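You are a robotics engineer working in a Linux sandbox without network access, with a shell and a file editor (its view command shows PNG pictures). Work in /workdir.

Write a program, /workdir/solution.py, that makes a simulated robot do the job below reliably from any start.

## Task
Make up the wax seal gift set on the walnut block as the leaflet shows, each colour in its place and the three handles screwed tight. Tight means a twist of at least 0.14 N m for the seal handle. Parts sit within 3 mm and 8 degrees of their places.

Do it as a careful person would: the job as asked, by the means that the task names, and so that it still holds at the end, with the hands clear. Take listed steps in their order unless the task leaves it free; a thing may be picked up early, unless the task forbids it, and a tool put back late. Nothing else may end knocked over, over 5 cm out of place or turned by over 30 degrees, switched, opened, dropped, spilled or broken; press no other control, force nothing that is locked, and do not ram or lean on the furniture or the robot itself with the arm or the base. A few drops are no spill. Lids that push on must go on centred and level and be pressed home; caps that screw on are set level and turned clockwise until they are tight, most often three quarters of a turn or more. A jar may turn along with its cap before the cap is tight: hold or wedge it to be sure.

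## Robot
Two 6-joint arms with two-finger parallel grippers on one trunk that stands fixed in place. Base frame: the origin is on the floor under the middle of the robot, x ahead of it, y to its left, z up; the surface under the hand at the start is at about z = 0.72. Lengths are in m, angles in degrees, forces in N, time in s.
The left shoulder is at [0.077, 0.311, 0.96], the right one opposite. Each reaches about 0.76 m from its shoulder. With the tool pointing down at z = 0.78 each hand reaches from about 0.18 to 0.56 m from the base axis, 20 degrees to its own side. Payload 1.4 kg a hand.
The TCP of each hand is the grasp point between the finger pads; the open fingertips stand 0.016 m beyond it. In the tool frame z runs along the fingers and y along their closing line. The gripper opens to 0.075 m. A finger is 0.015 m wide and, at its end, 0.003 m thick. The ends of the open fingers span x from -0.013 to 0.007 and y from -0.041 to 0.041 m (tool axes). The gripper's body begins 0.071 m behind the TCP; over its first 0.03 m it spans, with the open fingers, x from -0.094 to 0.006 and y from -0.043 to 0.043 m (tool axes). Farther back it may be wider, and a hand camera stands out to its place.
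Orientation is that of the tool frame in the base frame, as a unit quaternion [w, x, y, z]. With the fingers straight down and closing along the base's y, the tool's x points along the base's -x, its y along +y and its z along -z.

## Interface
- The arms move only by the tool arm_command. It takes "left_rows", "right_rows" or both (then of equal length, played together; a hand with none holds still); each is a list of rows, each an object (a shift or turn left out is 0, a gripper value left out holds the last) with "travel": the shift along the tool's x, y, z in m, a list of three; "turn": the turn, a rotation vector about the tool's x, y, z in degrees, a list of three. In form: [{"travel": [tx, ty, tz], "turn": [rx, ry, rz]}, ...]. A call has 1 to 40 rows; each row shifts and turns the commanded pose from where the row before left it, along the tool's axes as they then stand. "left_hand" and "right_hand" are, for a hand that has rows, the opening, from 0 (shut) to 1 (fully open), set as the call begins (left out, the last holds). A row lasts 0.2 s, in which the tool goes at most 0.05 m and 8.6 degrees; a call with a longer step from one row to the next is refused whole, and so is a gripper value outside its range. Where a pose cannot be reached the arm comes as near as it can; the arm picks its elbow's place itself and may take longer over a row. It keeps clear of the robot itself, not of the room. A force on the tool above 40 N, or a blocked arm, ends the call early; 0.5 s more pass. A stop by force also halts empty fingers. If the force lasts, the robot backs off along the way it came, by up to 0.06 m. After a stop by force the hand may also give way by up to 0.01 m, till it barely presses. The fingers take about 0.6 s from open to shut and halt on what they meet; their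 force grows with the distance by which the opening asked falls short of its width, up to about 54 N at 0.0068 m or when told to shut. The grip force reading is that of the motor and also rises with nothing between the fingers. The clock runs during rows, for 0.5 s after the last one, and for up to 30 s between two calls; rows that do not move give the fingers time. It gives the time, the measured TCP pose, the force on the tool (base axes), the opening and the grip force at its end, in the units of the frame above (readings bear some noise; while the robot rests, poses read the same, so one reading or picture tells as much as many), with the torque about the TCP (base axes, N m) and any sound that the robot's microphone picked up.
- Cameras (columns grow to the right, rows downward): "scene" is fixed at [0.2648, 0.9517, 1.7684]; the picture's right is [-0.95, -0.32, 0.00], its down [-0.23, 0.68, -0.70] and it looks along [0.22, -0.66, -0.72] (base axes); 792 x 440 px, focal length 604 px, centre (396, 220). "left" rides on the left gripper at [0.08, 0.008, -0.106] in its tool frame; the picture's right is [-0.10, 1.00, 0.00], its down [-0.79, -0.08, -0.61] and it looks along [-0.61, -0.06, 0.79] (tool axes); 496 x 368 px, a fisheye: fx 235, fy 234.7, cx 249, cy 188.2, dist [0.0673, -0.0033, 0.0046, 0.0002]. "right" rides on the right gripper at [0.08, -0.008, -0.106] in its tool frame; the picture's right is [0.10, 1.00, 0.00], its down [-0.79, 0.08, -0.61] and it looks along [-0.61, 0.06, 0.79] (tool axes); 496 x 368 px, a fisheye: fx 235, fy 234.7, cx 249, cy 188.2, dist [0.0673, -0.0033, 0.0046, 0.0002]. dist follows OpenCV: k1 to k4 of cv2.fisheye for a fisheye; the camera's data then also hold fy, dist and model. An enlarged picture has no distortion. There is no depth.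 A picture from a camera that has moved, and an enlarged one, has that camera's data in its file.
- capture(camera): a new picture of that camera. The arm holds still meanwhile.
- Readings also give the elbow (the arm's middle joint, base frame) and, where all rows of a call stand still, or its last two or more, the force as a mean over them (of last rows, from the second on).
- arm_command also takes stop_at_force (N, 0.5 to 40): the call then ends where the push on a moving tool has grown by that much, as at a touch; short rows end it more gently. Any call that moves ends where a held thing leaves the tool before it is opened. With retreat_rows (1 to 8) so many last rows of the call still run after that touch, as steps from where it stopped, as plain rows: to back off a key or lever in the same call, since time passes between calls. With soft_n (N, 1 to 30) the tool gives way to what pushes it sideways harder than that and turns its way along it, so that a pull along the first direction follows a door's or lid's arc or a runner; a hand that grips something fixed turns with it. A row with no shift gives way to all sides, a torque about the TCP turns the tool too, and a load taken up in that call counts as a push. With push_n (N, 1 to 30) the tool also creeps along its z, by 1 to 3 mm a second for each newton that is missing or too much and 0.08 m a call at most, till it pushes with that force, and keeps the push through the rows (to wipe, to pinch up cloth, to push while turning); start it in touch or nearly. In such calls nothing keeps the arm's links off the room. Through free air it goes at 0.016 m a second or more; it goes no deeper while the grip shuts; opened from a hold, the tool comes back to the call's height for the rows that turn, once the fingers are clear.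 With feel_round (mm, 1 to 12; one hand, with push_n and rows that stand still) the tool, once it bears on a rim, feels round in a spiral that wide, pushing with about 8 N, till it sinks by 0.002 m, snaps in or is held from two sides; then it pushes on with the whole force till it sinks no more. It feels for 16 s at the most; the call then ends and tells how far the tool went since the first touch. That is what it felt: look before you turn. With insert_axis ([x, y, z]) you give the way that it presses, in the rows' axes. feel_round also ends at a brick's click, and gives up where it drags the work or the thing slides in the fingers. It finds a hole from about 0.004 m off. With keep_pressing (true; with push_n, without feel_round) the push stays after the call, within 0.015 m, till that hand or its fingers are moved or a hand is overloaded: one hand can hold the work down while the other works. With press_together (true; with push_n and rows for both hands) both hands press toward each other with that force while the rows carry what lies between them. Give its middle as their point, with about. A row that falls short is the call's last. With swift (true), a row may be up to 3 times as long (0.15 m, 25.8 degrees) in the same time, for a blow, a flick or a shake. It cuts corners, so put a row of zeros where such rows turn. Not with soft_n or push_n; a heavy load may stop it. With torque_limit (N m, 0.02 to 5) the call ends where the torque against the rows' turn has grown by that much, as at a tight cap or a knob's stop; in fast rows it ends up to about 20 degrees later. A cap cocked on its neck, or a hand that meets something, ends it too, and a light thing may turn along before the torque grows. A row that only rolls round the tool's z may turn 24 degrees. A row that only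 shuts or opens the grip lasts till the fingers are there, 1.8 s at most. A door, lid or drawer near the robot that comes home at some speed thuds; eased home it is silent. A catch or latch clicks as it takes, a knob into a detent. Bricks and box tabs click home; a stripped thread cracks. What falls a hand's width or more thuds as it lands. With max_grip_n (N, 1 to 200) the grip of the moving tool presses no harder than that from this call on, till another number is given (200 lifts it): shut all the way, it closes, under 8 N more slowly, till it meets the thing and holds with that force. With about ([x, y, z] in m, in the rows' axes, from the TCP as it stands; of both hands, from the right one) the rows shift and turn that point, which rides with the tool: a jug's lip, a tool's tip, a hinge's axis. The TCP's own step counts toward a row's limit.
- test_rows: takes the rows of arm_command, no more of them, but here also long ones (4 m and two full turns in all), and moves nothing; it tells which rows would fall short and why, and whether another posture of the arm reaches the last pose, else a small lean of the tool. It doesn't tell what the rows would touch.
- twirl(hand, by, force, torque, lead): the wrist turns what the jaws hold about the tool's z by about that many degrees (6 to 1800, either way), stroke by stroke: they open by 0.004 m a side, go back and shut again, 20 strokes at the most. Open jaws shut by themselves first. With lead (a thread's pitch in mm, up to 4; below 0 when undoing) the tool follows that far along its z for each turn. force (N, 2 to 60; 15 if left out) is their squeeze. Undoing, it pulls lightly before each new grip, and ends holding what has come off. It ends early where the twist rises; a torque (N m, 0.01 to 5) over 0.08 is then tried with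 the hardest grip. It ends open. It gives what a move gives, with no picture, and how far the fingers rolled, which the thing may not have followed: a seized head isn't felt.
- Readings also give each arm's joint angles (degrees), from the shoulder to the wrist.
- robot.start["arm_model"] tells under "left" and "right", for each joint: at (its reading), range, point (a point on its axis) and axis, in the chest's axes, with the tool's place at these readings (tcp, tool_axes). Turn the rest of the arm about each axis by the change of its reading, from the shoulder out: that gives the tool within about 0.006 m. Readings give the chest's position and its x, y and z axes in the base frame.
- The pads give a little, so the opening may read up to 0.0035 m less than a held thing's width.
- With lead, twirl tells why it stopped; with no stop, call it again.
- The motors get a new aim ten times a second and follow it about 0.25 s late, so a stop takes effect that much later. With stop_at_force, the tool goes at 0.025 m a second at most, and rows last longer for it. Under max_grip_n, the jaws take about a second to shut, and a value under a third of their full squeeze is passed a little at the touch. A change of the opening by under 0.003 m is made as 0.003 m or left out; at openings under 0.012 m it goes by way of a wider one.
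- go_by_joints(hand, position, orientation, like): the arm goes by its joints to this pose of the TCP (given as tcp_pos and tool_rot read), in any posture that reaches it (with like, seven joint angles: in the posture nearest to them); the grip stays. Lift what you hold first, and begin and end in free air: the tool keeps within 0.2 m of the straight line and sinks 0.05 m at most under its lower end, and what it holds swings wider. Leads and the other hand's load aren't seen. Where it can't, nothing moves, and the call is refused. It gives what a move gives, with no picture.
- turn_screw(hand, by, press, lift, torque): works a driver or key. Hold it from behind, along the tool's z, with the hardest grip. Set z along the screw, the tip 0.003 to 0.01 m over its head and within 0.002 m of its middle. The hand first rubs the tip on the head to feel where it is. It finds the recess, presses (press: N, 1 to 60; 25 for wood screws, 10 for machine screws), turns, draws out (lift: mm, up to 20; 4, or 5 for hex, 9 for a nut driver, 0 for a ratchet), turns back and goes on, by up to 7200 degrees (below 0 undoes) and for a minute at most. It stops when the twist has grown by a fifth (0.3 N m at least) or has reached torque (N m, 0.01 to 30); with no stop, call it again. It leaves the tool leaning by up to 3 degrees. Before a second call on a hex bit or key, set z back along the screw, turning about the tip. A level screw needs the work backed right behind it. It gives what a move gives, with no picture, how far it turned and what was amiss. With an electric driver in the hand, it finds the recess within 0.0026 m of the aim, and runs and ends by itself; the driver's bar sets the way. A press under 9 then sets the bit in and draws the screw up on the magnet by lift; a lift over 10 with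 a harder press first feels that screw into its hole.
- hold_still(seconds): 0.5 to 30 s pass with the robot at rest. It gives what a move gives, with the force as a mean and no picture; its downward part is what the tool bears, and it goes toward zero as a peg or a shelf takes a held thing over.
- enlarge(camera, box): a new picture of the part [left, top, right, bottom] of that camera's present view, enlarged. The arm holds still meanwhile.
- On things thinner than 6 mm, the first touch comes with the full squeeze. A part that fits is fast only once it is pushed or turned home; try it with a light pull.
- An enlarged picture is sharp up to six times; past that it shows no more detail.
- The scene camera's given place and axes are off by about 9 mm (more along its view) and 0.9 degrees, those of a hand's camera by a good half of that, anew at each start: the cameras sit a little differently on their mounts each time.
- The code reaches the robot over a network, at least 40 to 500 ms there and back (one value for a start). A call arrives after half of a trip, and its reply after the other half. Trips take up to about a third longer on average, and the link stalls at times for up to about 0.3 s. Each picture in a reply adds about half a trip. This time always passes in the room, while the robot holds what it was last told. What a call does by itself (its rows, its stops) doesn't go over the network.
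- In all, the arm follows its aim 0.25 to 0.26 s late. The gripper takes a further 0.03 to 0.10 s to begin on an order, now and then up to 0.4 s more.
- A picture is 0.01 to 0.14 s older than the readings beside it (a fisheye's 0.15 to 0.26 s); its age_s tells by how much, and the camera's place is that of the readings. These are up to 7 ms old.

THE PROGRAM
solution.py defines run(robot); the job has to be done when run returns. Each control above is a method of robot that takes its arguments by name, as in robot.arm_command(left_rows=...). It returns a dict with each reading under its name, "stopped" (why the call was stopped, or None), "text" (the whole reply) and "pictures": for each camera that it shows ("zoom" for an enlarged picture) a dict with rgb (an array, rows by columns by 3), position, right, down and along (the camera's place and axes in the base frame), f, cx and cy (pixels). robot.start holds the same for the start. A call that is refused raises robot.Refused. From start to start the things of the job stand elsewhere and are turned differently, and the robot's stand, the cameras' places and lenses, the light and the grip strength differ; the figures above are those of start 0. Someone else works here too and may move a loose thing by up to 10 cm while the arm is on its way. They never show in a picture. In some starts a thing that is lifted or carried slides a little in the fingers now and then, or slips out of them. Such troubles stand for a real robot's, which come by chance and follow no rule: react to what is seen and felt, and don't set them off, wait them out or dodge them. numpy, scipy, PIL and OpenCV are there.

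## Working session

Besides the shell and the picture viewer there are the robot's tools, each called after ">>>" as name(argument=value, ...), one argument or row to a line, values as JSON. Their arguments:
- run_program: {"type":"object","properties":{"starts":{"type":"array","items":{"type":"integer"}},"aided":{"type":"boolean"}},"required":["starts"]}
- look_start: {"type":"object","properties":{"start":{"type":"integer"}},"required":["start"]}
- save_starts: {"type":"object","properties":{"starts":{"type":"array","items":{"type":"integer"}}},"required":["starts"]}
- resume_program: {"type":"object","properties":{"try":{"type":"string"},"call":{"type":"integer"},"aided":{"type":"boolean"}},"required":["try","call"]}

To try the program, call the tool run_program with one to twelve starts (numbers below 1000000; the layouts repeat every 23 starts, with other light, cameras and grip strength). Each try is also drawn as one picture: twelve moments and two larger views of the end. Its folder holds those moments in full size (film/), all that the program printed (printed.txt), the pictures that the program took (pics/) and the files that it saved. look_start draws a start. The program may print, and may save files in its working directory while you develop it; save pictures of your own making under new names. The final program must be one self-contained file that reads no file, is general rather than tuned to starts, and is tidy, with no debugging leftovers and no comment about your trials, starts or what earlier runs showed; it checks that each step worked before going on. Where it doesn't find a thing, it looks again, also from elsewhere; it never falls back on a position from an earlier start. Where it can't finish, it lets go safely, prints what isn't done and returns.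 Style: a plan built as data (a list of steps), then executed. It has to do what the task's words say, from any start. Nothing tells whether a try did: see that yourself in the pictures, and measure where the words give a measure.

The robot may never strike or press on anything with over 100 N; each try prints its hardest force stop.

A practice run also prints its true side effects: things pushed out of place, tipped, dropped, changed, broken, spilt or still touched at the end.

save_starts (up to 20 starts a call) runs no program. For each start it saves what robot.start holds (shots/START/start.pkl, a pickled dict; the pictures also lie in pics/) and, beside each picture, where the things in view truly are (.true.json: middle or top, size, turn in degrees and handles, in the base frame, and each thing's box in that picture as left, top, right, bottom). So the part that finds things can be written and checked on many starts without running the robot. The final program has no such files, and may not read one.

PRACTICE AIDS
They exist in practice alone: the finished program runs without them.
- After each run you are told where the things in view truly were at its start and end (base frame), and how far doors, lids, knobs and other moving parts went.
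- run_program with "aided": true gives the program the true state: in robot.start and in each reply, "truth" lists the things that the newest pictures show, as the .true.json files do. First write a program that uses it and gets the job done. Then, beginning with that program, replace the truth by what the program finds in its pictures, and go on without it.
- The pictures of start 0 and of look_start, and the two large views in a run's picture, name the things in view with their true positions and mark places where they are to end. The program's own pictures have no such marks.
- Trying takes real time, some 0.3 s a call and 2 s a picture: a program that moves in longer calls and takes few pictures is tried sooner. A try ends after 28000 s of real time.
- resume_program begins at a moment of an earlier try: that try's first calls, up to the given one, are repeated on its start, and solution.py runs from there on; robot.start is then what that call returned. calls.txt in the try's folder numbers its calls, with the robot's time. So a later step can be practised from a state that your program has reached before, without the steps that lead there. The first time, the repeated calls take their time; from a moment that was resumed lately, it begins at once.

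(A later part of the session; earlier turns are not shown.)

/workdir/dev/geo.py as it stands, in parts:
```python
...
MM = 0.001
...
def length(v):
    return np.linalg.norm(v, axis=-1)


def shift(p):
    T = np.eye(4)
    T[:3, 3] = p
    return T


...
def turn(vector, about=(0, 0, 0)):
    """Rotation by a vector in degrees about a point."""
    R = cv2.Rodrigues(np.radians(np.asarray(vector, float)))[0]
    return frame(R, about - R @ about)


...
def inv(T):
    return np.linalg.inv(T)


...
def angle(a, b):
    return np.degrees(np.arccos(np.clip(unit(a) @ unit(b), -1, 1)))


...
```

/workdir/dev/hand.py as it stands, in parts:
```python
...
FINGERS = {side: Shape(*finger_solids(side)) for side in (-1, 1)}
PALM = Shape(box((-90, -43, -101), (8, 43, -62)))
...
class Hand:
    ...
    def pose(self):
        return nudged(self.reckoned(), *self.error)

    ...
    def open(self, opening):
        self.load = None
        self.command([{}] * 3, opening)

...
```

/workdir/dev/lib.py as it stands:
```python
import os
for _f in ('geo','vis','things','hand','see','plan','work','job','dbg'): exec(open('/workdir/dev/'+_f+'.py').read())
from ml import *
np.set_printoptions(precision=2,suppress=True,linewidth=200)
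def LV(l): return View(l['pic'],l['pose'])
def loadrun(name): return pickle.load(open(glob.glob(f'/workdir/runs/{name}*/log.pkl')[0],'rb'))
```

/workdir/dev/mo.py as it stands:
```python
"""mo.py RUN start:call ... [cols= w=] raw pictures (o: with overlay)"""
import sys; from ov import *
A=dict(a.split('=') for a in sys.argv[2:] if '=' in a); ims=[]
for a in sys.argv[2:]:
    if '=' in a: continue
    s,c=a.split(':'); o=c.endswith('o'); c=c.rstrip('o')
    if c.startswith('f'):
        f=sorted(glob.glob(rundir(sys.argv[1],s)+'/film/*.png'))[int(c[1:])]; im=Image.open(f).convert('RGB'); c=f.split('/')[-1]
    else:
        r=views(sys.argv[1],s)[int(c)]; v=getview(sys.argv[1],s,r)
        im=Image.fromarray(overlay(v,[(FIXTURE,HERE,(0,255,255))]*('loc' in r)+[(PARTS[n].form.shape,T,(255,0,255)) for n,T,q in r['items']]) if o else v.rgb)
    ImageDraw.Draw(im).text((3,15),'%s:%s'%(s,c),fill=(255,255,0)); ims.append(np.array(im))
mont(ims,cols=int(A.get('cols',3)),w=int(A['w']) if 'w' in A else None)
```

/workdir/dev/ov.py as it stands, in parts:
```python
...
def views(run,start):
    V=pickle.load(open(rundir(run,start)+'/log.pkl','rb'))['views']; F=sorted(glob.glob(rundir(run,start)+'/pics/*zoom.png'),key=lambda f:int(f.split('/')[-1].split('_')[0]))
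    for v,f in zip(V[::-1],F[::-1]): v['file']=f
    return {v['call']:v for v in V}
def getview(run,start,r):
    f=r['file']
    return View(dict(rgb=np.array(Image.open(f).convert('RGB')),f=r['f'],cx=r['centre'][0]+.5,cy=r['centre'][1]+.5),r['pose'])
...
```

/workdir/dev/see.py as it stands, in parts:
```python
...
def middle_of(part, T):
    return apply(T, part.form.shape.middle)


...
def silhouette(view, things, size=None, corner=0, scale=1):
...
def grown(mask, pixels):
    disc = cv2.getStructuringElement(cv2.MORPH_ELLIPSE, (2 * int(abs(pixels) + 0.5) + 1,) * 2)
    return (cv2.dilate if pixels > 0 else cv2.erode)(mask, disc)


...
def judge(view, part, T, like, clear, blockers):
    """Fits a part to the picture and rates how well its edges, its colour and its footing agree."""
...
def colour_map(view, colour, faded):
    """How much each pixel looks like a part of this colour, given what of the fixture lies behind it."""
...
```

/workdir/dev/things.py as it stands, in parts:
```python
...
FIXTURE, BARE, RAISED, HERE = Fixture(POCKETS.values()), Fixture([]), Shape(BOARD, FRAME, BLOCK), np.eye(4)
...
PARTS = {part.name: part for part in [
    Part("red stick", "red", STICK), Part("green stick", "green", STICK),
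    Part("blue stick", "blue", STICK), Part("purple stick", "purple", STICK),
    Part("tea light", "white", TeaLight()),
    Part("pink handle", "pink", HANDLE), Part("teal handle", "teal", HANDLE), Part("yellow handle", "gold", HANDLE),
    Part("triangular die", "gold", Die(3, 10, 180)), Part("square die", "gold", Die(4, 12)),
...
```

View /tmp/m.png

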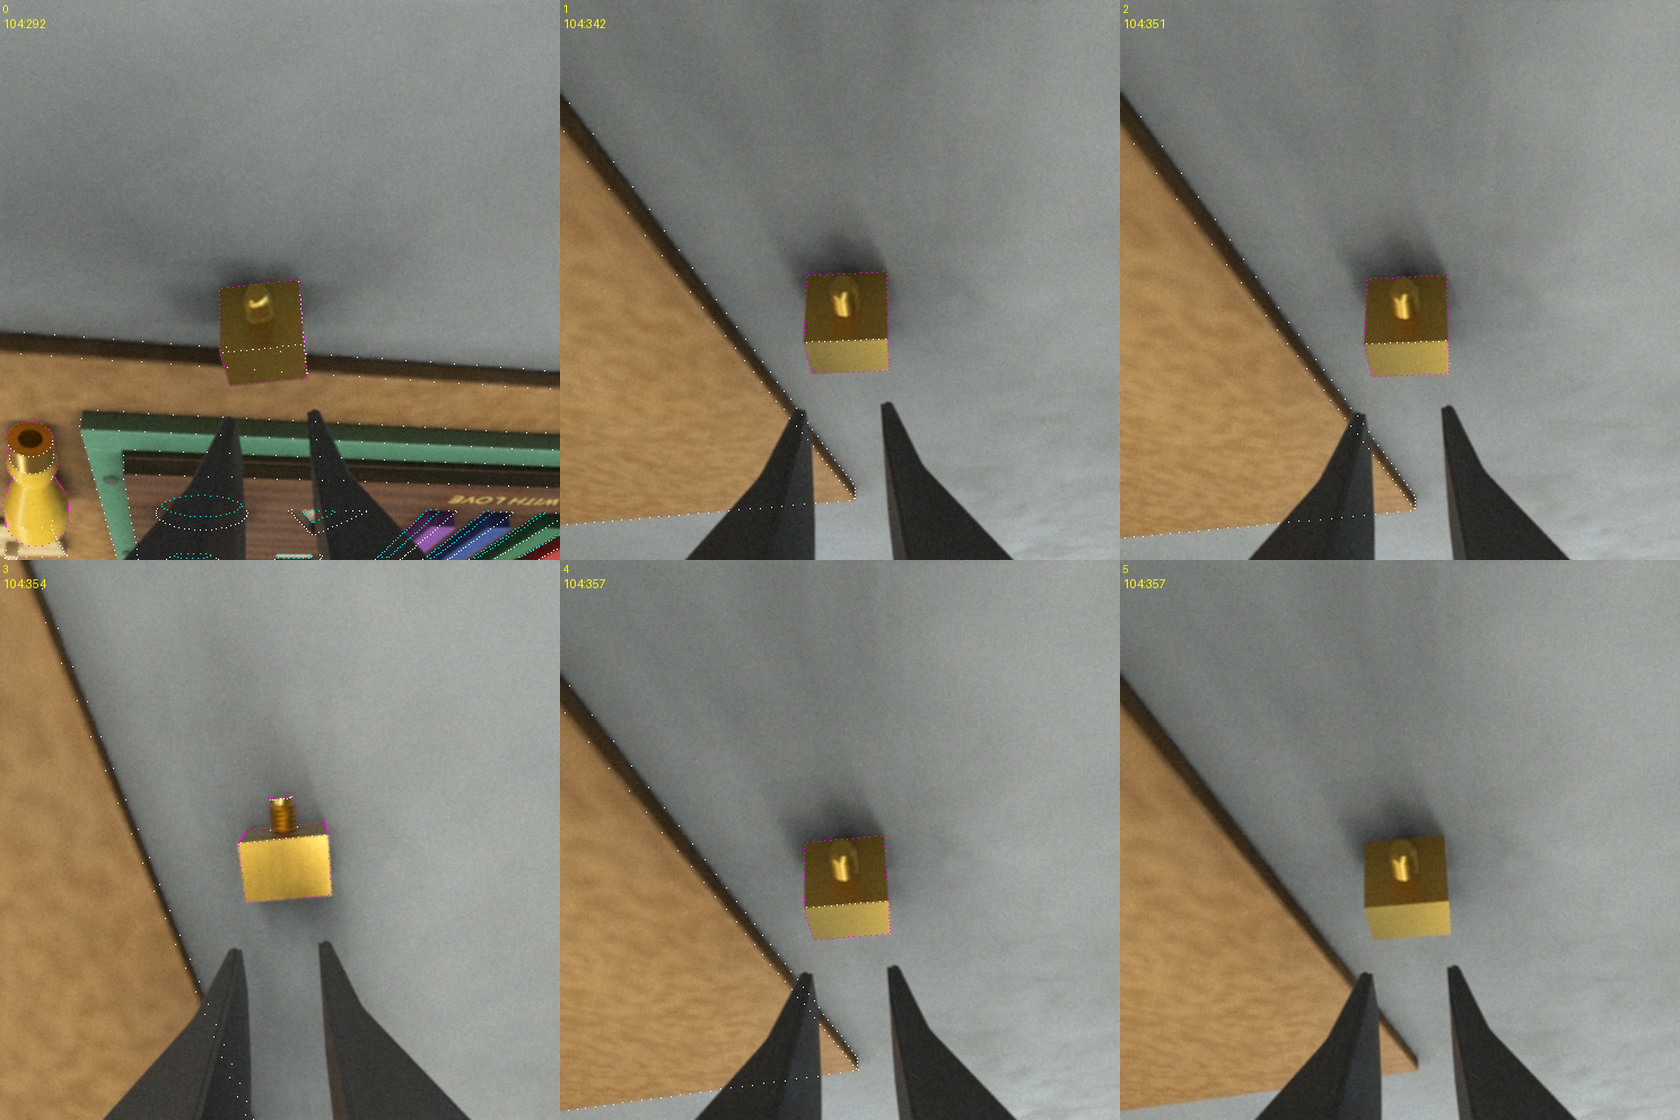

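```bash
cd /workdir/dev; f=../runs/039_start108/trace.txt; n=$(grep -n "STEP 3" $f | head -1 | cut -d: -f1); sed -n "$n,$((n+62))p" $f | grep -v "anchor\|board q" | cut -c1-170; echo ======; f=../runs/039_start113/trace.txt; n=$(grep -n "STEP 15" $f | head -1 | cut -d: -f1); sed -n "$n,$((n+45))p" $f | grep -v "anchor\|board q" | cut -c1-170
```

```text
 94  184 STEP 3 the green stick in slot 2 cpu 42
 97  188    see green sti 0.83 [115 261 -11] t1 TRUE[-1  0 -1] t0; tea light 0.16 [236 202 -20] t2; tea light 0.37 [243 179 -20] t1
 97  188  take left  cost 5.8 w13 open25 lean29 roll-25 skew24 room31
100  196    see green sti 0.56 [114 264 -10] t2 TRUE[ 0 -3 -2] t0
100  196  take left  cost 3.1 w13 open25 lean28 roll-25 skew24 room28
105  205   shut w0.0 g23.8 F [-0.5, 0.9, 1.2]
105  205 SETBACK the fingers have missed the green stick
105  205 RECOVER 
108  209 STEP 3 the green stick in slot 2 cpu 44
111  215    see green sti 0.72 [139 262 -21] t89 TRUE[ 0  1 -1] t90
111  215  RAKE left cost 19.1 n10 lean56 room23 at [169.  265.1 -20.7]
114  224    see green sti 0.53 [138 266 -20] t91 TRUE[ 1 -3 -2] t90; blue stic 0.44 [ 70 353 -11] t0 TRUE[-1  0 -1] t0
114  224  RAKE left cost 18.6 n11 lean56 room26 at [167.5 269.3 -20.8]
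119  237  DRAWN
122  244    see green sti 0.41 [128 265 -18] t46 TRUE[-1 -2 -4] t90
122  244  RAKE left cost 18.2 n11 lean56 room29 at [106.3 263.8   2.7]
125  252    see green sti 0.46 [128 264 -19] t50 TRUE[-1 -1 -3] t90
125  252  RAKE left cost 18.3 n11 lean56 room24 at [104.7 263.4   0.4]
129  266    see green sti 0.60 [130 263 -19] t52 TRUE[-3  0 -3] t90
129  266  RAKE left cost 18.3 n11 lean56 room26 at [105.9 262.9  -0.9]
133  281    see green sti 0.46 [128 264 -18] t49 TRUE[-1 -1 -4] t90; blue stic 0.40 [ 59 352 -11] t0
133  281  take left  cost inf w13 open27 lean63 roll-49 skew0 room11
133  281 SETBACK there is no way to grip the green stick
133  281 RECOVER 
137  287 STEP 3 the green stick in slot 2 cpu 51
140  294    see green sti 0.59 [128 266 -18] t47 TRUE[-1 -3 -4] t90
140  294  RAKE left cost 18.3 n11 lean56 room29 at [106.  264.7   2. ]
143  303    see green sti 0.42 [129 264 -19] t49 TRUE[-2 -1 -3] t90
143  303  take left  cost inf w13 open27 lean62 roll-49 skew0 room18
143  303 SETBACK there is no way to grip the green stick
143  303 RECOVER 
147  309 STEP 3 the green stick in slot 2 cpu 54
150  316    see green sti 0.56 [127 265 -19] t43 TRUE[ 0 -2 -3] t90
150  316  RAKE left cost 18.2 n11 lean56 room29 at [107.  265.1   3.3]
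153  326    see green sti 0.43 [128 257 -19] t52 TRUE[-1  6 -3] t90
153  326  take left  cost inf w13 open27 lean64 roll-52 skew0 room18
153  326 SETBACK there is no way to grip the green stick
153  326 RECOVER 
156  331 STEP 3 the green stick in slot 2 cpu 56
160  339    see green sti 0.54 [128 266 -19] t43 TRUE[-1 -3 -3] t90; tea light 0.18 [235 206 -20] t0
160  339  RAKE left cost 18.2 n11 lean56 room26 at [107.3 265.7   2.9]
163  348    see green sti 0.40 [128 265 -19] t45; blue stic 0.45 [ 70 351 -12] t0 TRUE[-1  2  0] t0
163  348  take left  cost inf w13 open27 lean61 roll-45 skew0 room7
163  348 SETBACK there is no way to grip the green stick
163  348 RECOVER 
166  353 STEP 3 the green stick in slot 2 cpu 59
======
711 1352 STEP 15 the yellow handle tight on the triangular die cpu 101
714 1358    see yellow ha 0.66 [120 -42  -8] t104 TRUE[0 0 0] t105
714 1358  RAKE left cost 18.3 n11 lean56 room15 at [120.2 -42.3  -7.9]
720 1381    loc q0.44 shown0.14 [ 0.2 -0.3 -0.6] [-2.5  0.7 -1. ]
720 1381    see yellow ha 0.50 [120 -44  -8] t104 TRUE[0 2 0] t105
720 1381  take left  cost inf w27 open49 lean46 roll-5 skew0 room-28
720 1381 SETBACK there is no way to grip the yellow handle
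720 1381 RECOVER 
723 1387 STEP 15 the yellow handle tight on the triangular die cpu 110
728 1401    see yellow ha 0.70 [120 -42  -8] t105 TRUE[0 0 0] t105
728 1401  RAKE left cost 18.3 n11 lean56 room20 at [120.1 -42.4  -8. ]
734 1424    loc q0.43 shown0.14 [ 0.3 -0.3 -0.6] [-2.8  0.4 -1.1]
734 1424    see 
739 1439    see yellow ha 0.71 [120 -42  -8] t105 TRUE[0 0 0] t105
739 1439  RAKE left cost 18.3 n11 lean56 room15 at [119.8 -42.5  -7.7]
745 1456    loc q0.44 shown0.15 [ 0.2 -0.3 -0.6] [-2.8  0.1 -1.2]
745 1456    see yellow ha 0.50 [120 -44  -8] t104 TRUE[0 2 0] t105
745 1456  take left  cost inf w27 open49 lean46 roll3 skew0 room-34
745 1456 SETBACK there is no way to grip the yellow handle
745 1456 RECOVER 
748 1462 STEP 15 the yellow handle tight on the triangular die cpu 119
753 1476    see yellow ha 0.68 [120 -42  -8] t104 TRUE[0 0 0] t105
753 1476  RAKE left cost 18.3 n11 lean56 room20 at [120.4 -42.4  -8.1]
759 1500    loc q0.43 shown0.15 [ 0.1 -0.4 -0.8] [-2.7  0.5 -1.1]
759 1500    see yellow ha 0.42 [121 -44  -8] t104 TRUE[-1  2  0] t105
759 1500  take left  cost inf w27 open49 lean46 roll5 skew0 room-35
759 1500 SETBACK there is no way to grip the yellow handle
759 1500 RECOVER 
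762 1506 STEP 15 the yellow handle tight on the triangular die cpu 129
767 1520    see yellow ha 0.69 [120 -42  -8] t105 TRUE[0 0 0] t105
767 1520  RAKE left cost 18.3 n11 lean56 room15 at [120.  -42.3  -7.8]
773 1543    loc q0.44 shown0.15 [ 0.3 -0.3 -0.5] [-2.3  1.  -1.3]
773 1543    see yellow ha 0.51 [120 -44  -8] t104 TRUE[0 2 0] t105
773 1543  take left  cost inf w27 open49 lean46 roll5 skew0 room-35
773 1543 SETBACK there is no way to grip the yellow handle
773 1543 RECOVER 
777 1550 STEP 15 the yellow handle tight on the triangular die cpu 137
784 1566    see yellow ha 0.69 [120 -42  -8] t104 TRUE[0 0 0] t105
784 1566  RAKE left cost 18.3 n11 lean56 room15 at [120.2 -42.   -8. ]
```

```bash
cd /workdir/dev; OMP_NUM_THREADS=1 python3 mo.py 39 108:97o 108:100o 108:111o 108:122o 108:133o 108:140o 113:714o 113:720o 113:728o cols=3 w=520; f=../runs/039_start113/trace.txt; grep -n -B14 -A6 "arm was stopped" $f | grep -v "anchor\|board q" | cut -c1-200
```

```text
186-224  417    see square di 0.71 [-136  -71  -11] t24 TRUE[ 0  0 -1] t24
187-224  417  take right  cost 0.6 w8 open17 lean7 roll6 skew0 room32
188-227  424    loc q0.57 shown0.11 [0.2 0.4 0. ] [ 0.5 -0.4  1.1]
189-227  424    see square di 0.77 [-136  -70  -11] t25 TRUE[ 0 -1 -1] t24
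190-227  424  take right  cost -0.9 w8 open17 lean7 roll5 skew0 room30
191-232  432   shut w6.3 g50.5 F [1.3, 1.7, 2.3]
192-234  435   lag [ 0.4 -1.  -1.7]
193-235  435    loc q0.57 shown0.15 [-0.2 -0.3 -0.2] [ 0.2  0.  -0.9]
194-235  435    fit square die q0.67 at [-129.5  -67.6   22.2] t34.8 moved [ 4.5 -9.   0.6] [ 0.4  0.  -0.4] TRUE[ 0 -1 -2] t23
195-235  435  put True [ 36.  -40.   -6.8] r[ -0.  -0. -90.]
196-238  444    loc q0.47 shown0.24 [ 0.2 -1.9  0.3] [-5.1 -1.5 -5.9]
197-238  444    fit square die q0.70 at [ 33.4 -43.2  19.6] t2.4 moved [0.2 0.2 0.1] [-0. -0.  1.] TRUE[-1  2  2] t12
198-239  449   ! right F [-6.4 -0.5 -4.4] stopped in row 12 (right hand): the force on the tool passed its limit at 40 N (the readings are from after the stop); the commanded pose is now the measured 
199:239  449 SETBACK the right arm was stopped: stopped in row 12 (right hand): the force on the tool passed its limit at 40 N (the readings are from after the stop); the commanded pose is now the mea
200-239  449 RECOVER 
201-240  451   ! right F [-20.   -1.5  -3.6]  
202-241  452   ! right F [-20.6  -2.5  -2.5]  
203-241  452  put False [-167.9 -150.3  -27.5] r[  0.   0. -80.]
204-244  462    fit square die q0.83 at [-173.4 -152.5   22.8] t3.6 moved [-1.   1.9 -0.5] [ 0.3 -1.  -1.2] TRUE[ 3 -1 -2] t3
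205-248  468   pressed [-3.9  1.2  6. ] [0.4 1.2 0.1] F [0.7, -1.4, 5.1] M [-0.08, 0.09, 0.05] w6.3
```

View /tmp/m.png

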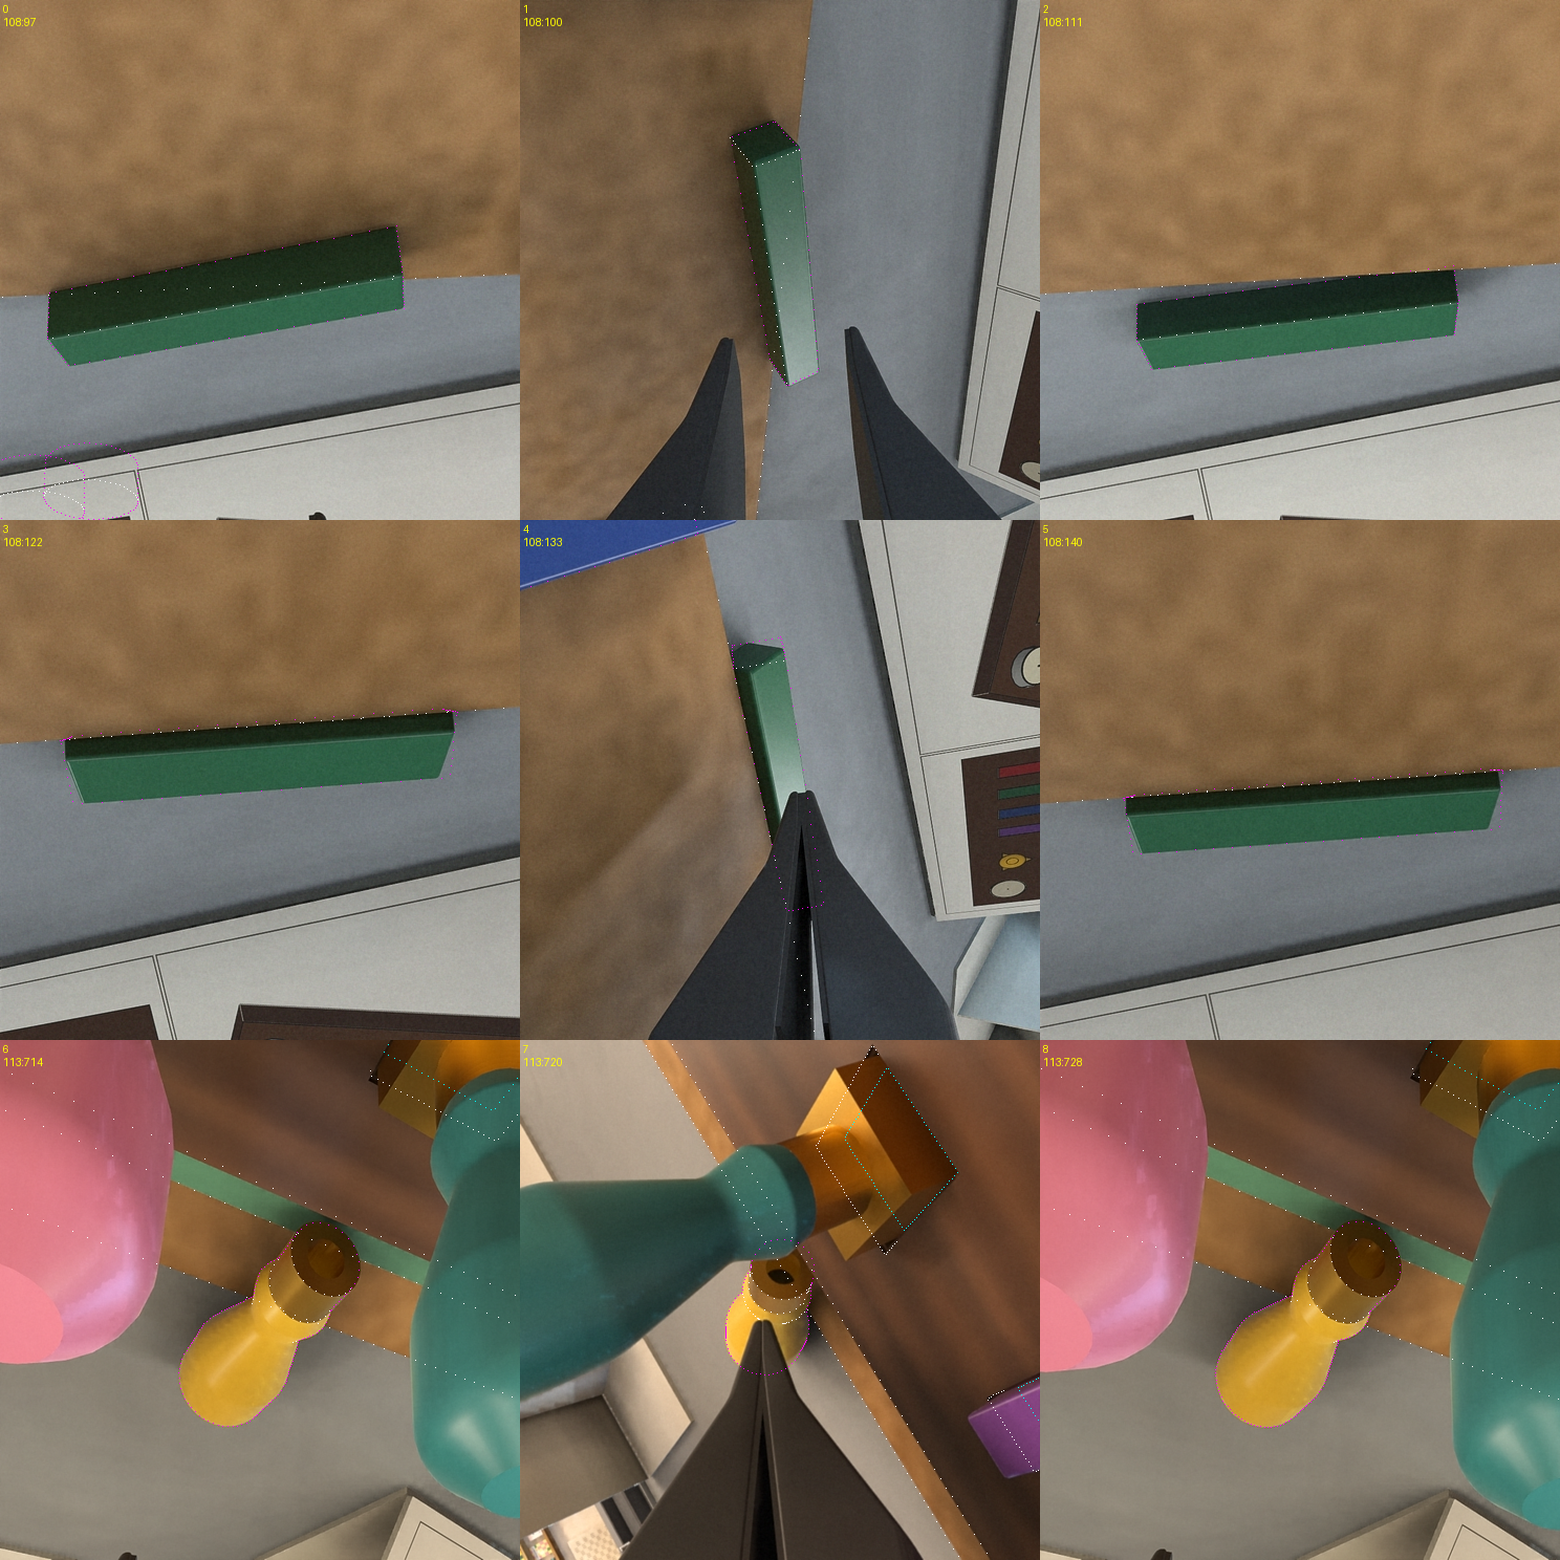

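```bash
cd /workdir/dev; f=../runs/039_start113/trace.txt; awk '$1>=235 && $1<=262' $f | cut -c1-330; python3 - <<'E'
from ov import *
V=views(39,113)
for c in (235,238,244): r=V[c]; print(c,r['joints'],r['bias'],r['error'][1]*1000,(r['pose']@inv(r['mount']))[:3,3]*1000)
E
OMP_NUM_THREADS=1 python3 mo.py 39 113:235o 113:238o 113:244o cols=3 w=560
cat > c83.py <<'E'
import glob,re,sys
for run in sys.argv[1:]:
  for d in sorted(glob.glob('/workdir/runs/%03d_start*/trace.txt'%int(run))):
    take=see=None
    for l in open(d):
        if 'STEP' in l: step=l.split('STEP')[1].split('cpu')[0].strip()
        if ' see ' in l: see=l
        if ' take ' in l: take=l.strip(); s=see
        if ' shut ' in l and take:
            if 'stick' in step and ('skew0' not in take or float(l.split('w')[1].split()[0])<9):
                col=step.split()[2][:5]; m=[x for x in s.split('see')[1].split(';') if col[:3] in x[:7]]
                print(d.split('/')[-2],take,'|',l.split('shut')[1].strip()[:12],'|',m and m[0].strip())
            take=None
E
python3 c83.py 27 28 29 30 31 39
```

```text
235  435    loc q0.57 shown0.15 [-0.2 -0.3 -0.2] [ 0.2  0.  -0.9]
235  435    fit square die q0.67 at [-129.5  -67.6   22.2] t34.8 moved [ 4.5 -9.   0.6] [ 0.4  0.  -0.4] TRUE[ 0 -1 -2] t23
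235  435  put True [ 36.  -40.   -6.8] r[ -0.  -0. -90.]
238  444    loc q0.47 shown0.24 [ 0.2 -1.9  0.3] [-5.1 -1.5 -5.9]
238  444    fit square die q0.70 at [ 33.4 -43.2  19.6] t2.4 moved [0.2 0.2 0.1] [-0. -0.  1.] TRUE[-1  2  2] t12
239  449   ! right F [-6.4 -0.5 -4.4] stopped in row 12 (right hand): the force on the tool passed its limit at 40 N (the readings are from after the stop); the commanded pose is now the measured one stopped in row 12 (right hand): the force on the tool passed its limit at 40 N (the readings are from after the stop); the command
239  449 SETBACK the right arm was stopped: stopped in row 12 (right hand): the force on the tool passed its limit at 40 N (the readings are from after the stop); the commanded pose is now the measured one
239  449 RECOVER 
240  451   ! right F [-20.   -1.5  -3.6]  
241  452   ! right F [-20.6  -2.5  -2.5]  
241  452  put False [-167.9 -150.3  -27.5] r[  0.   0. -80.]
244  462    fit square die q0.83 at [-173.4 -152.5   22.8] t3.6 moved [-1.   1.9 -0.5] [ 0.3 -1.  -1.2] TRUE[ 3 -1 -2] t3
248  468   pressed [-3.9  1.2  6. ] [0.4 1.2 0.1] F [0.7, -1.4, 5.1] M [-0.08, 0.09, 0.05] w6.3
254  476 STEP 8 the square die in the square pocket cpu 65
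257  482    anchor right 14 innov [ 0.2  0.2 -0.2] [ 2.6 -0.7  1.5] bias [-0.5 -0.2  0.1  4.6  2.6  0.5] base [494.9 -68.9 752.3]
257  482    board q0.74 [ 0.1 -0.2 -0.2] [ 2.2 -0.4  1.1]
257  482    see teal hand 0.34 [-180 -268  -11] t74; square di 0.78 [-169 -150  -15] t2 TRUE[ 0  0 -1] t0
257  482  take right  cost 0.6 w8 open17 lean21 roll1 skew0 room22
261  492    anchor right 15 innov [0.1 0.5 0.4] [ 1.3 -0.   1. ] bias [-0.5 -0.1  0.   4.7  2.6  0.4] base [495.  -68.8 752.4]
261  492    board q0.75 [-0.  -0.   0.4] [0.6 0.  0.5]
261  492    see square di 0.69 [-169 -150  -15] t1 TRUE[ 0  0 -1] t0
261  492  take right  cost -1.0 w8 open17 lean21 roll-0 skew0 room25
235 [30.9, 30.4, 0.0, 107.0, 34.3, 98.6, 10.0] [-0.55 -0.16  0.38  4.36  2.57  0.4 ] [ 0.47 -0.43  1.12] [-141.64  -68.87   53.8 ]
238 [8.1, 73.2, 0.0, 37.5, 70.4, 63.8, 79.0] [-0.55 -0.16  0.38  4.36  2.57  0.4 ] [0. 0. 0.] [ 34.75 -50.74  51.66]
244 [-5.5, 35.2, 0.0, 112.8, 46.3, 69.1, 53.9] [-0.55 -0.16  0.38  4.36  2.57  0.4 ] [0. 0. 0.] [-168.66 -158.04   55.84]
030_start25 72  139  take left  cost 0.3 w13 open22 lean20 roll13 skew12 room39 | w13.1 g16.2  | red stick 0.66 [ 59 367 -10] t1 TRUE[-3 -6 -2] t0
030_start25 130  213  take left  cost 2.6 w13 open25 lean38 roll24 skew24 room29 | w14.6 g15.8  | blue stic 0.63 [120 296 -11] t0 TRUE[-2 -3 -1] t0
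030_start3 125  265  take left  cost 3.0 w15 open24 lean19 roll-12 skew12 room21 | w14.0 g18.5  | blue stic 0.77 [-131   45  -21] t90 TRUE[ 0  1 -1] t90
030_start3 184  377  take left  cost 0.5 w13 open22 lean19 roll12 skew12 room28 | w13.0 g20.2  | purple st 0.67 [ 68 314 -11] t0 TRUE[ 0 -2 -1] t0
030_start34 195  304  take left  cost 2.7 w13 open25 lean42 roll-16 skew24 room26 | w12.2 g17.7  | purple st 0.77 [ 81 380 -12] t11 TRUE[-2 -3 -1] t12
030_start4 207  366  take left  cost 1.3 w13 open22 lean32 roll11 skew12 room18 | w12.6 g16.1  | blue stic 0.58 [105 306 -12] t1 TRUE[7 0 0] t0
030_start9 100  179  take left  cost 0.4 w13 open22 lean20 roll0 skew12 room29 | w12.1 g22.2  | green sti 0.60 [-132  182  -14] t13 TRUE[-1 -8  0] t13
031_start71 75  157  take left  cost 0.3 w13 open22 lean20 roll13 skew12 room40 | w13.0 g16.0  | red stick 0.69 [ 59 368 -11] t1 TRUE[-3 -7 -1] t0
031_start71 133  233  take left  cost 2.5 w13 open25 lean28 roll25 skew24 room35 | w0.0 g23.8 F | blue stic 0.55 [121 299 -10] t1 TRUE[-3 -6 -2] t0
031_start71 221  474  take left  cost 8.1 w13 open25 lean28 roll25 skew24 room29 | w0.0 g33.2 F | blue stic 0.54 [133 296 -17] t3 TRUE[-1 -4 -5] t90
031_start71 235  505  take left  cost 4.4 w15 open27 lean28 roll24 skew24 room23 | w14.8 g16.4  | blue stic 0.63 [145 298 -21] t90 TRUE[-3 -6 -1] t90
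031_start72 181  391  take left  cost 0.5 w13 open22 lean20 roll13 skew12 room29 | w13.2 g19.9  | purple st 0.62 [ 69 315 -11] t1 TRUE[-1 -3 -1] t0
031_start73 160  304  take left  cost 0.7 w13 open22 lean32 roll13 skew12 room23 | w13.4 g16.0  | blue stic 0.56 [108 306 -12] t1 TRUE[4 0 0] t0
031_start75 76  157  take left  cost 3.3 w13 open25 lean27 roll24 skew24 room29 | w12.9 g16.7  | red stick 0.66 [108 174 -12] t1 TRUE[2 1 0] t0
031_start75 144  259  take left  cost -0.0 w13 open27 lean16 roll1 skew0 room37 | w1.1 g0.1 F  | blue stic 0.77 [-139  359  -21] t1 TRUE[ 3 -2  0] t0
031_start76 99  176  take left  cost 1.2 w15 open29 lean4 roll-2 skew0 room28 | w0.0 g8.7 F  | green sti 0.61 [-138  135  -21] t88 TRUE[ 1  4 -1] t90
031_start80 160  243  take left  cost 0.7 w13 open22 lean25 roll12 skew12 room43 | w12.1 g18.1  | blue stic 0.64 [ -7 395 -14] t7 TRUE[ 1 -7  0] t8
031_start80 188  281  take left  cost 3.8 w13 open25 lean41 roll-16 skew24 room17 | w16.1 g16.6  | purple st 0.73 [ 81 379 -12] t11 TRUE[-2 -2 -1] t12
031_start80 203  305  take left  cost 2.7 w13 open25 lean41 roll-16 skew24 room27 | w12.3 g18.0  | purple st 0.76 [ 81 380 -13] t11 TRUE[-2 -2  0] t12
039_start101 101  177  take left  cost 0.4 w13 open22 lean23 roll1 skew12 room27 | w12.2 g19.1  | green sti 0.66 [-133  174  -14] t13 TRUE[0 0 0] t13
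039_start108 100  196  take left  cost 3.1 w13 open25 lean28 roll-25 skew24 room28 | w0.0 g23.8 F | green sti 0.56 [114 264 -10] t2 TRUE[ 0 -3 -2] t0
039_start108 223  515  take left  cost 3.8 w13 open27 lean25 roll-24 skew0 room13 | w0.0 g32.2 F | green sti 0.40 [127 265 -13] t25 TRUE[ 0 -2 -9] t90
039_start111 81  150  take left  cost 1.0 w13 open22 lean27 roll14 skew12 room30 | w12.2 g17.6  | red stick 0.72 [ 41 394 -15] t7 TRUE[-1 -1  0] t8
039_start94 75  153  take left  cost 0.3 w13 open22 lean20 roll12 skew12 room39 | w12.9 g16.7  | red stick 0.72 [ 57 362 -11] t0 TRUE[-1 -1 -1] t0
039_start94 139  238  take left  cost 3.7 w13 open25 lean28 roll24 skew24 room33 | w0.0 g27.2 F | blue stic 0.57 [119 294 -12] t0 TRUE[-1 -1  0] t0
039_start94 154  265  take left  cost 5.1 w15 open27 lean28 roll24 skew24 room23 | w15.4 g16.4  | blue stic 0.61 [143 293 -22] t90 TRUE[-1 -2  0] t90
```

View /tmp/m.png

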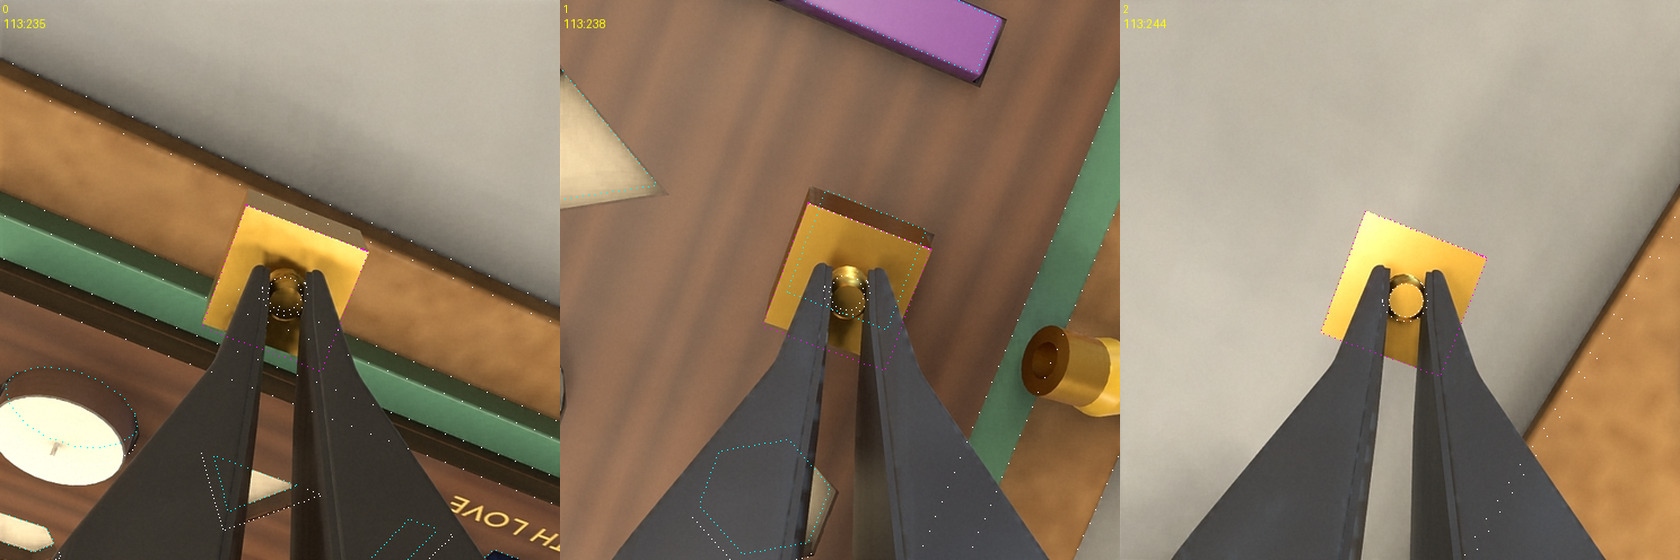

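```bash
cd /workdir/dev; cat > c84.py <<'E'
"""lying dies: score of the right and the flipped pose, by the angle between the stud and the eye"""
from ov import *
import sys
FL=turn(X*180,(0,0,8*MM))
for run in sys.argv[1:]:
  for d in sorted(glob.glob('/workdir/runs/%03d_start*'%int(run))):
    s=d.split('start')[-1]; V=views(run,s); B=None; n=0
    for c in sorted(V):
        r=V[c]
        for t in r['truth'] or []:
            if 'walnut' in t['name']: B=t
        if r['load'] or B is None: continue
        for name,T,q in r['items']:
            if 'die' not in name or abs(T[2,2])>.5 or q<.3: continue
            part=PARTS[name]; m=middle_of(part,T)
            if length(m-r['pose'][:3,3])>.3: continue
            o=np.array(B['centre'])+[0,0,.01]
            t=[t for t in r['truth'] if name.split()[0] in t['name'] and length(t['centre']-o-m)<.02]
            if not t: continue
            n+=1
            if n>14: continue
            v=getview(run,s,r); tool=r['pose']@inv(r['mount'])
            bl=[(FINGERS[k], tool @ shift(k * Y * r['width'] / 2)) for k in (-1, 1)] + [(PALM, tool)]+[(PARTS[k].form.shape,P) for k,P in r['placed'].items()]
            taken=grown(silhouette(v,bl),2); like=colour_map(v,'gold',True)*(1-taken)
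            H=[judge(v,part,P,like,1-taken,bl+[(RAISED,HERE)]) for P in (T,T@FL)]
            e=[abs((t[0]['centre']-o-middle_of(part,h.pose))@T[:3,2]) for h in H]
            if e[1]<e[0]: H=H[::-1]
            a=angle(v.eye-m,H[0].pose[:3,2])
            print(run,s,c,name[:3],'stud-eye %3.0f right %.2f wrong %.2f ratio %.2f'%(a,H[0].score,H[1].score,H[0].score/H[1].score),'FLIPPED'*int(e[1]<e[0]),flush=True)
E
export OMP_NUM_THREADS=1; (python3 c84.py 30 38 >/tmp/a & python3 c84.py 31 39 > /tmp/b; wait); cat /tmp/a /tmp/b | sort -k6 -n | awk '$6<62 || $6>112 || $12<1.4'; cat /tmp/a /tmp/b | wc -l
```

```text
31 72 306 tri stud-eye  37 right 0.46 wrong 0.48 ratio 0.95 
39 104 342 squ stud-eye  38 right 0.63 wrong 0.77 ratio 0.83 FLIPPED
39 104 351 squ stud-eye  39 right 0.66 wrong 0.74 ratio 0.89 FLIPPED
39 104 292 squ stud-eye  40 right 0.61 wrong 0.71 ratio 0.86 FLIPPED
31 75 332 squ stud-eye  59 right 0.55 wrong 0.49 ratio 1.12 
30 3 336 tri stud-eye  81 right 0.58 wrong 0.45 ratio 1.30 
31 75 477 tri stud-eye  81 right 0.54 wrong 0.44 ratio 1.25 
39 104 354 squ stud-eye  81 right 0.46 wrong 0.36 ratio 1.27 
39 104 287 squ stud-eye  84 right 0.41 wrong 0.30 ratio 1.36 
39 104 240 squ stud-eye  89 right 0.30 wrong 0.29 ratio 1.02 
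39 104 336 squ stud-eye  89 right 0.32 wrong 0.24 ratio 1.35 
31 75 474 tri stud-eye  90 right 0.66 wrong 0.47 ratio 1.39 
39 104 333 squ stud-eye  90 right 0.68 wrong 0.52 ratio 1.32 
39 104 321 squ stud-eye  91 right 0.30 wrong 0.23 ratio 1.32 
39 104 318 squ stud-eye  94 right 0.58 wrong 0.44 ratio 1.33 
39 104 339 squ stud-eye  94 right 0.63 wrong 0.47 ratio 1.34 
39 104 348 squ stud-eye  94 right 0.60 wrong 0.49 ratio 1.23 
31 72 301 tri stud-eye  95 right 0.46 wrong 0.57 ratio 0.81 FLIPPED
30 3 308 tri stud-eye  96 right 0.47 wrong 0.58 ratio 0.81 FLIPPED
31 75 452 tri stud-eye 105 right 0.53 wrong 0.47 ratio 1.13 
31 75 332 tri stud-eye 135 right 0.43 wrong 0.28 ratio 1.52 
31 75 434 tri stud-eye 136 right 0.48 wrong 0.35 ratio 1.36 
31 75 335 tri stud-eye 137 right 0.53 wrong 0.45 ratio 1.18 
31 75 448 tri stud-eye 138 right 0.54 wrong 0.42 ratio 1.27 
31 75 335 squ stud-eye 139 right 0.62 wrong 0.55 ratio 1.13 FLIPPED
30
```

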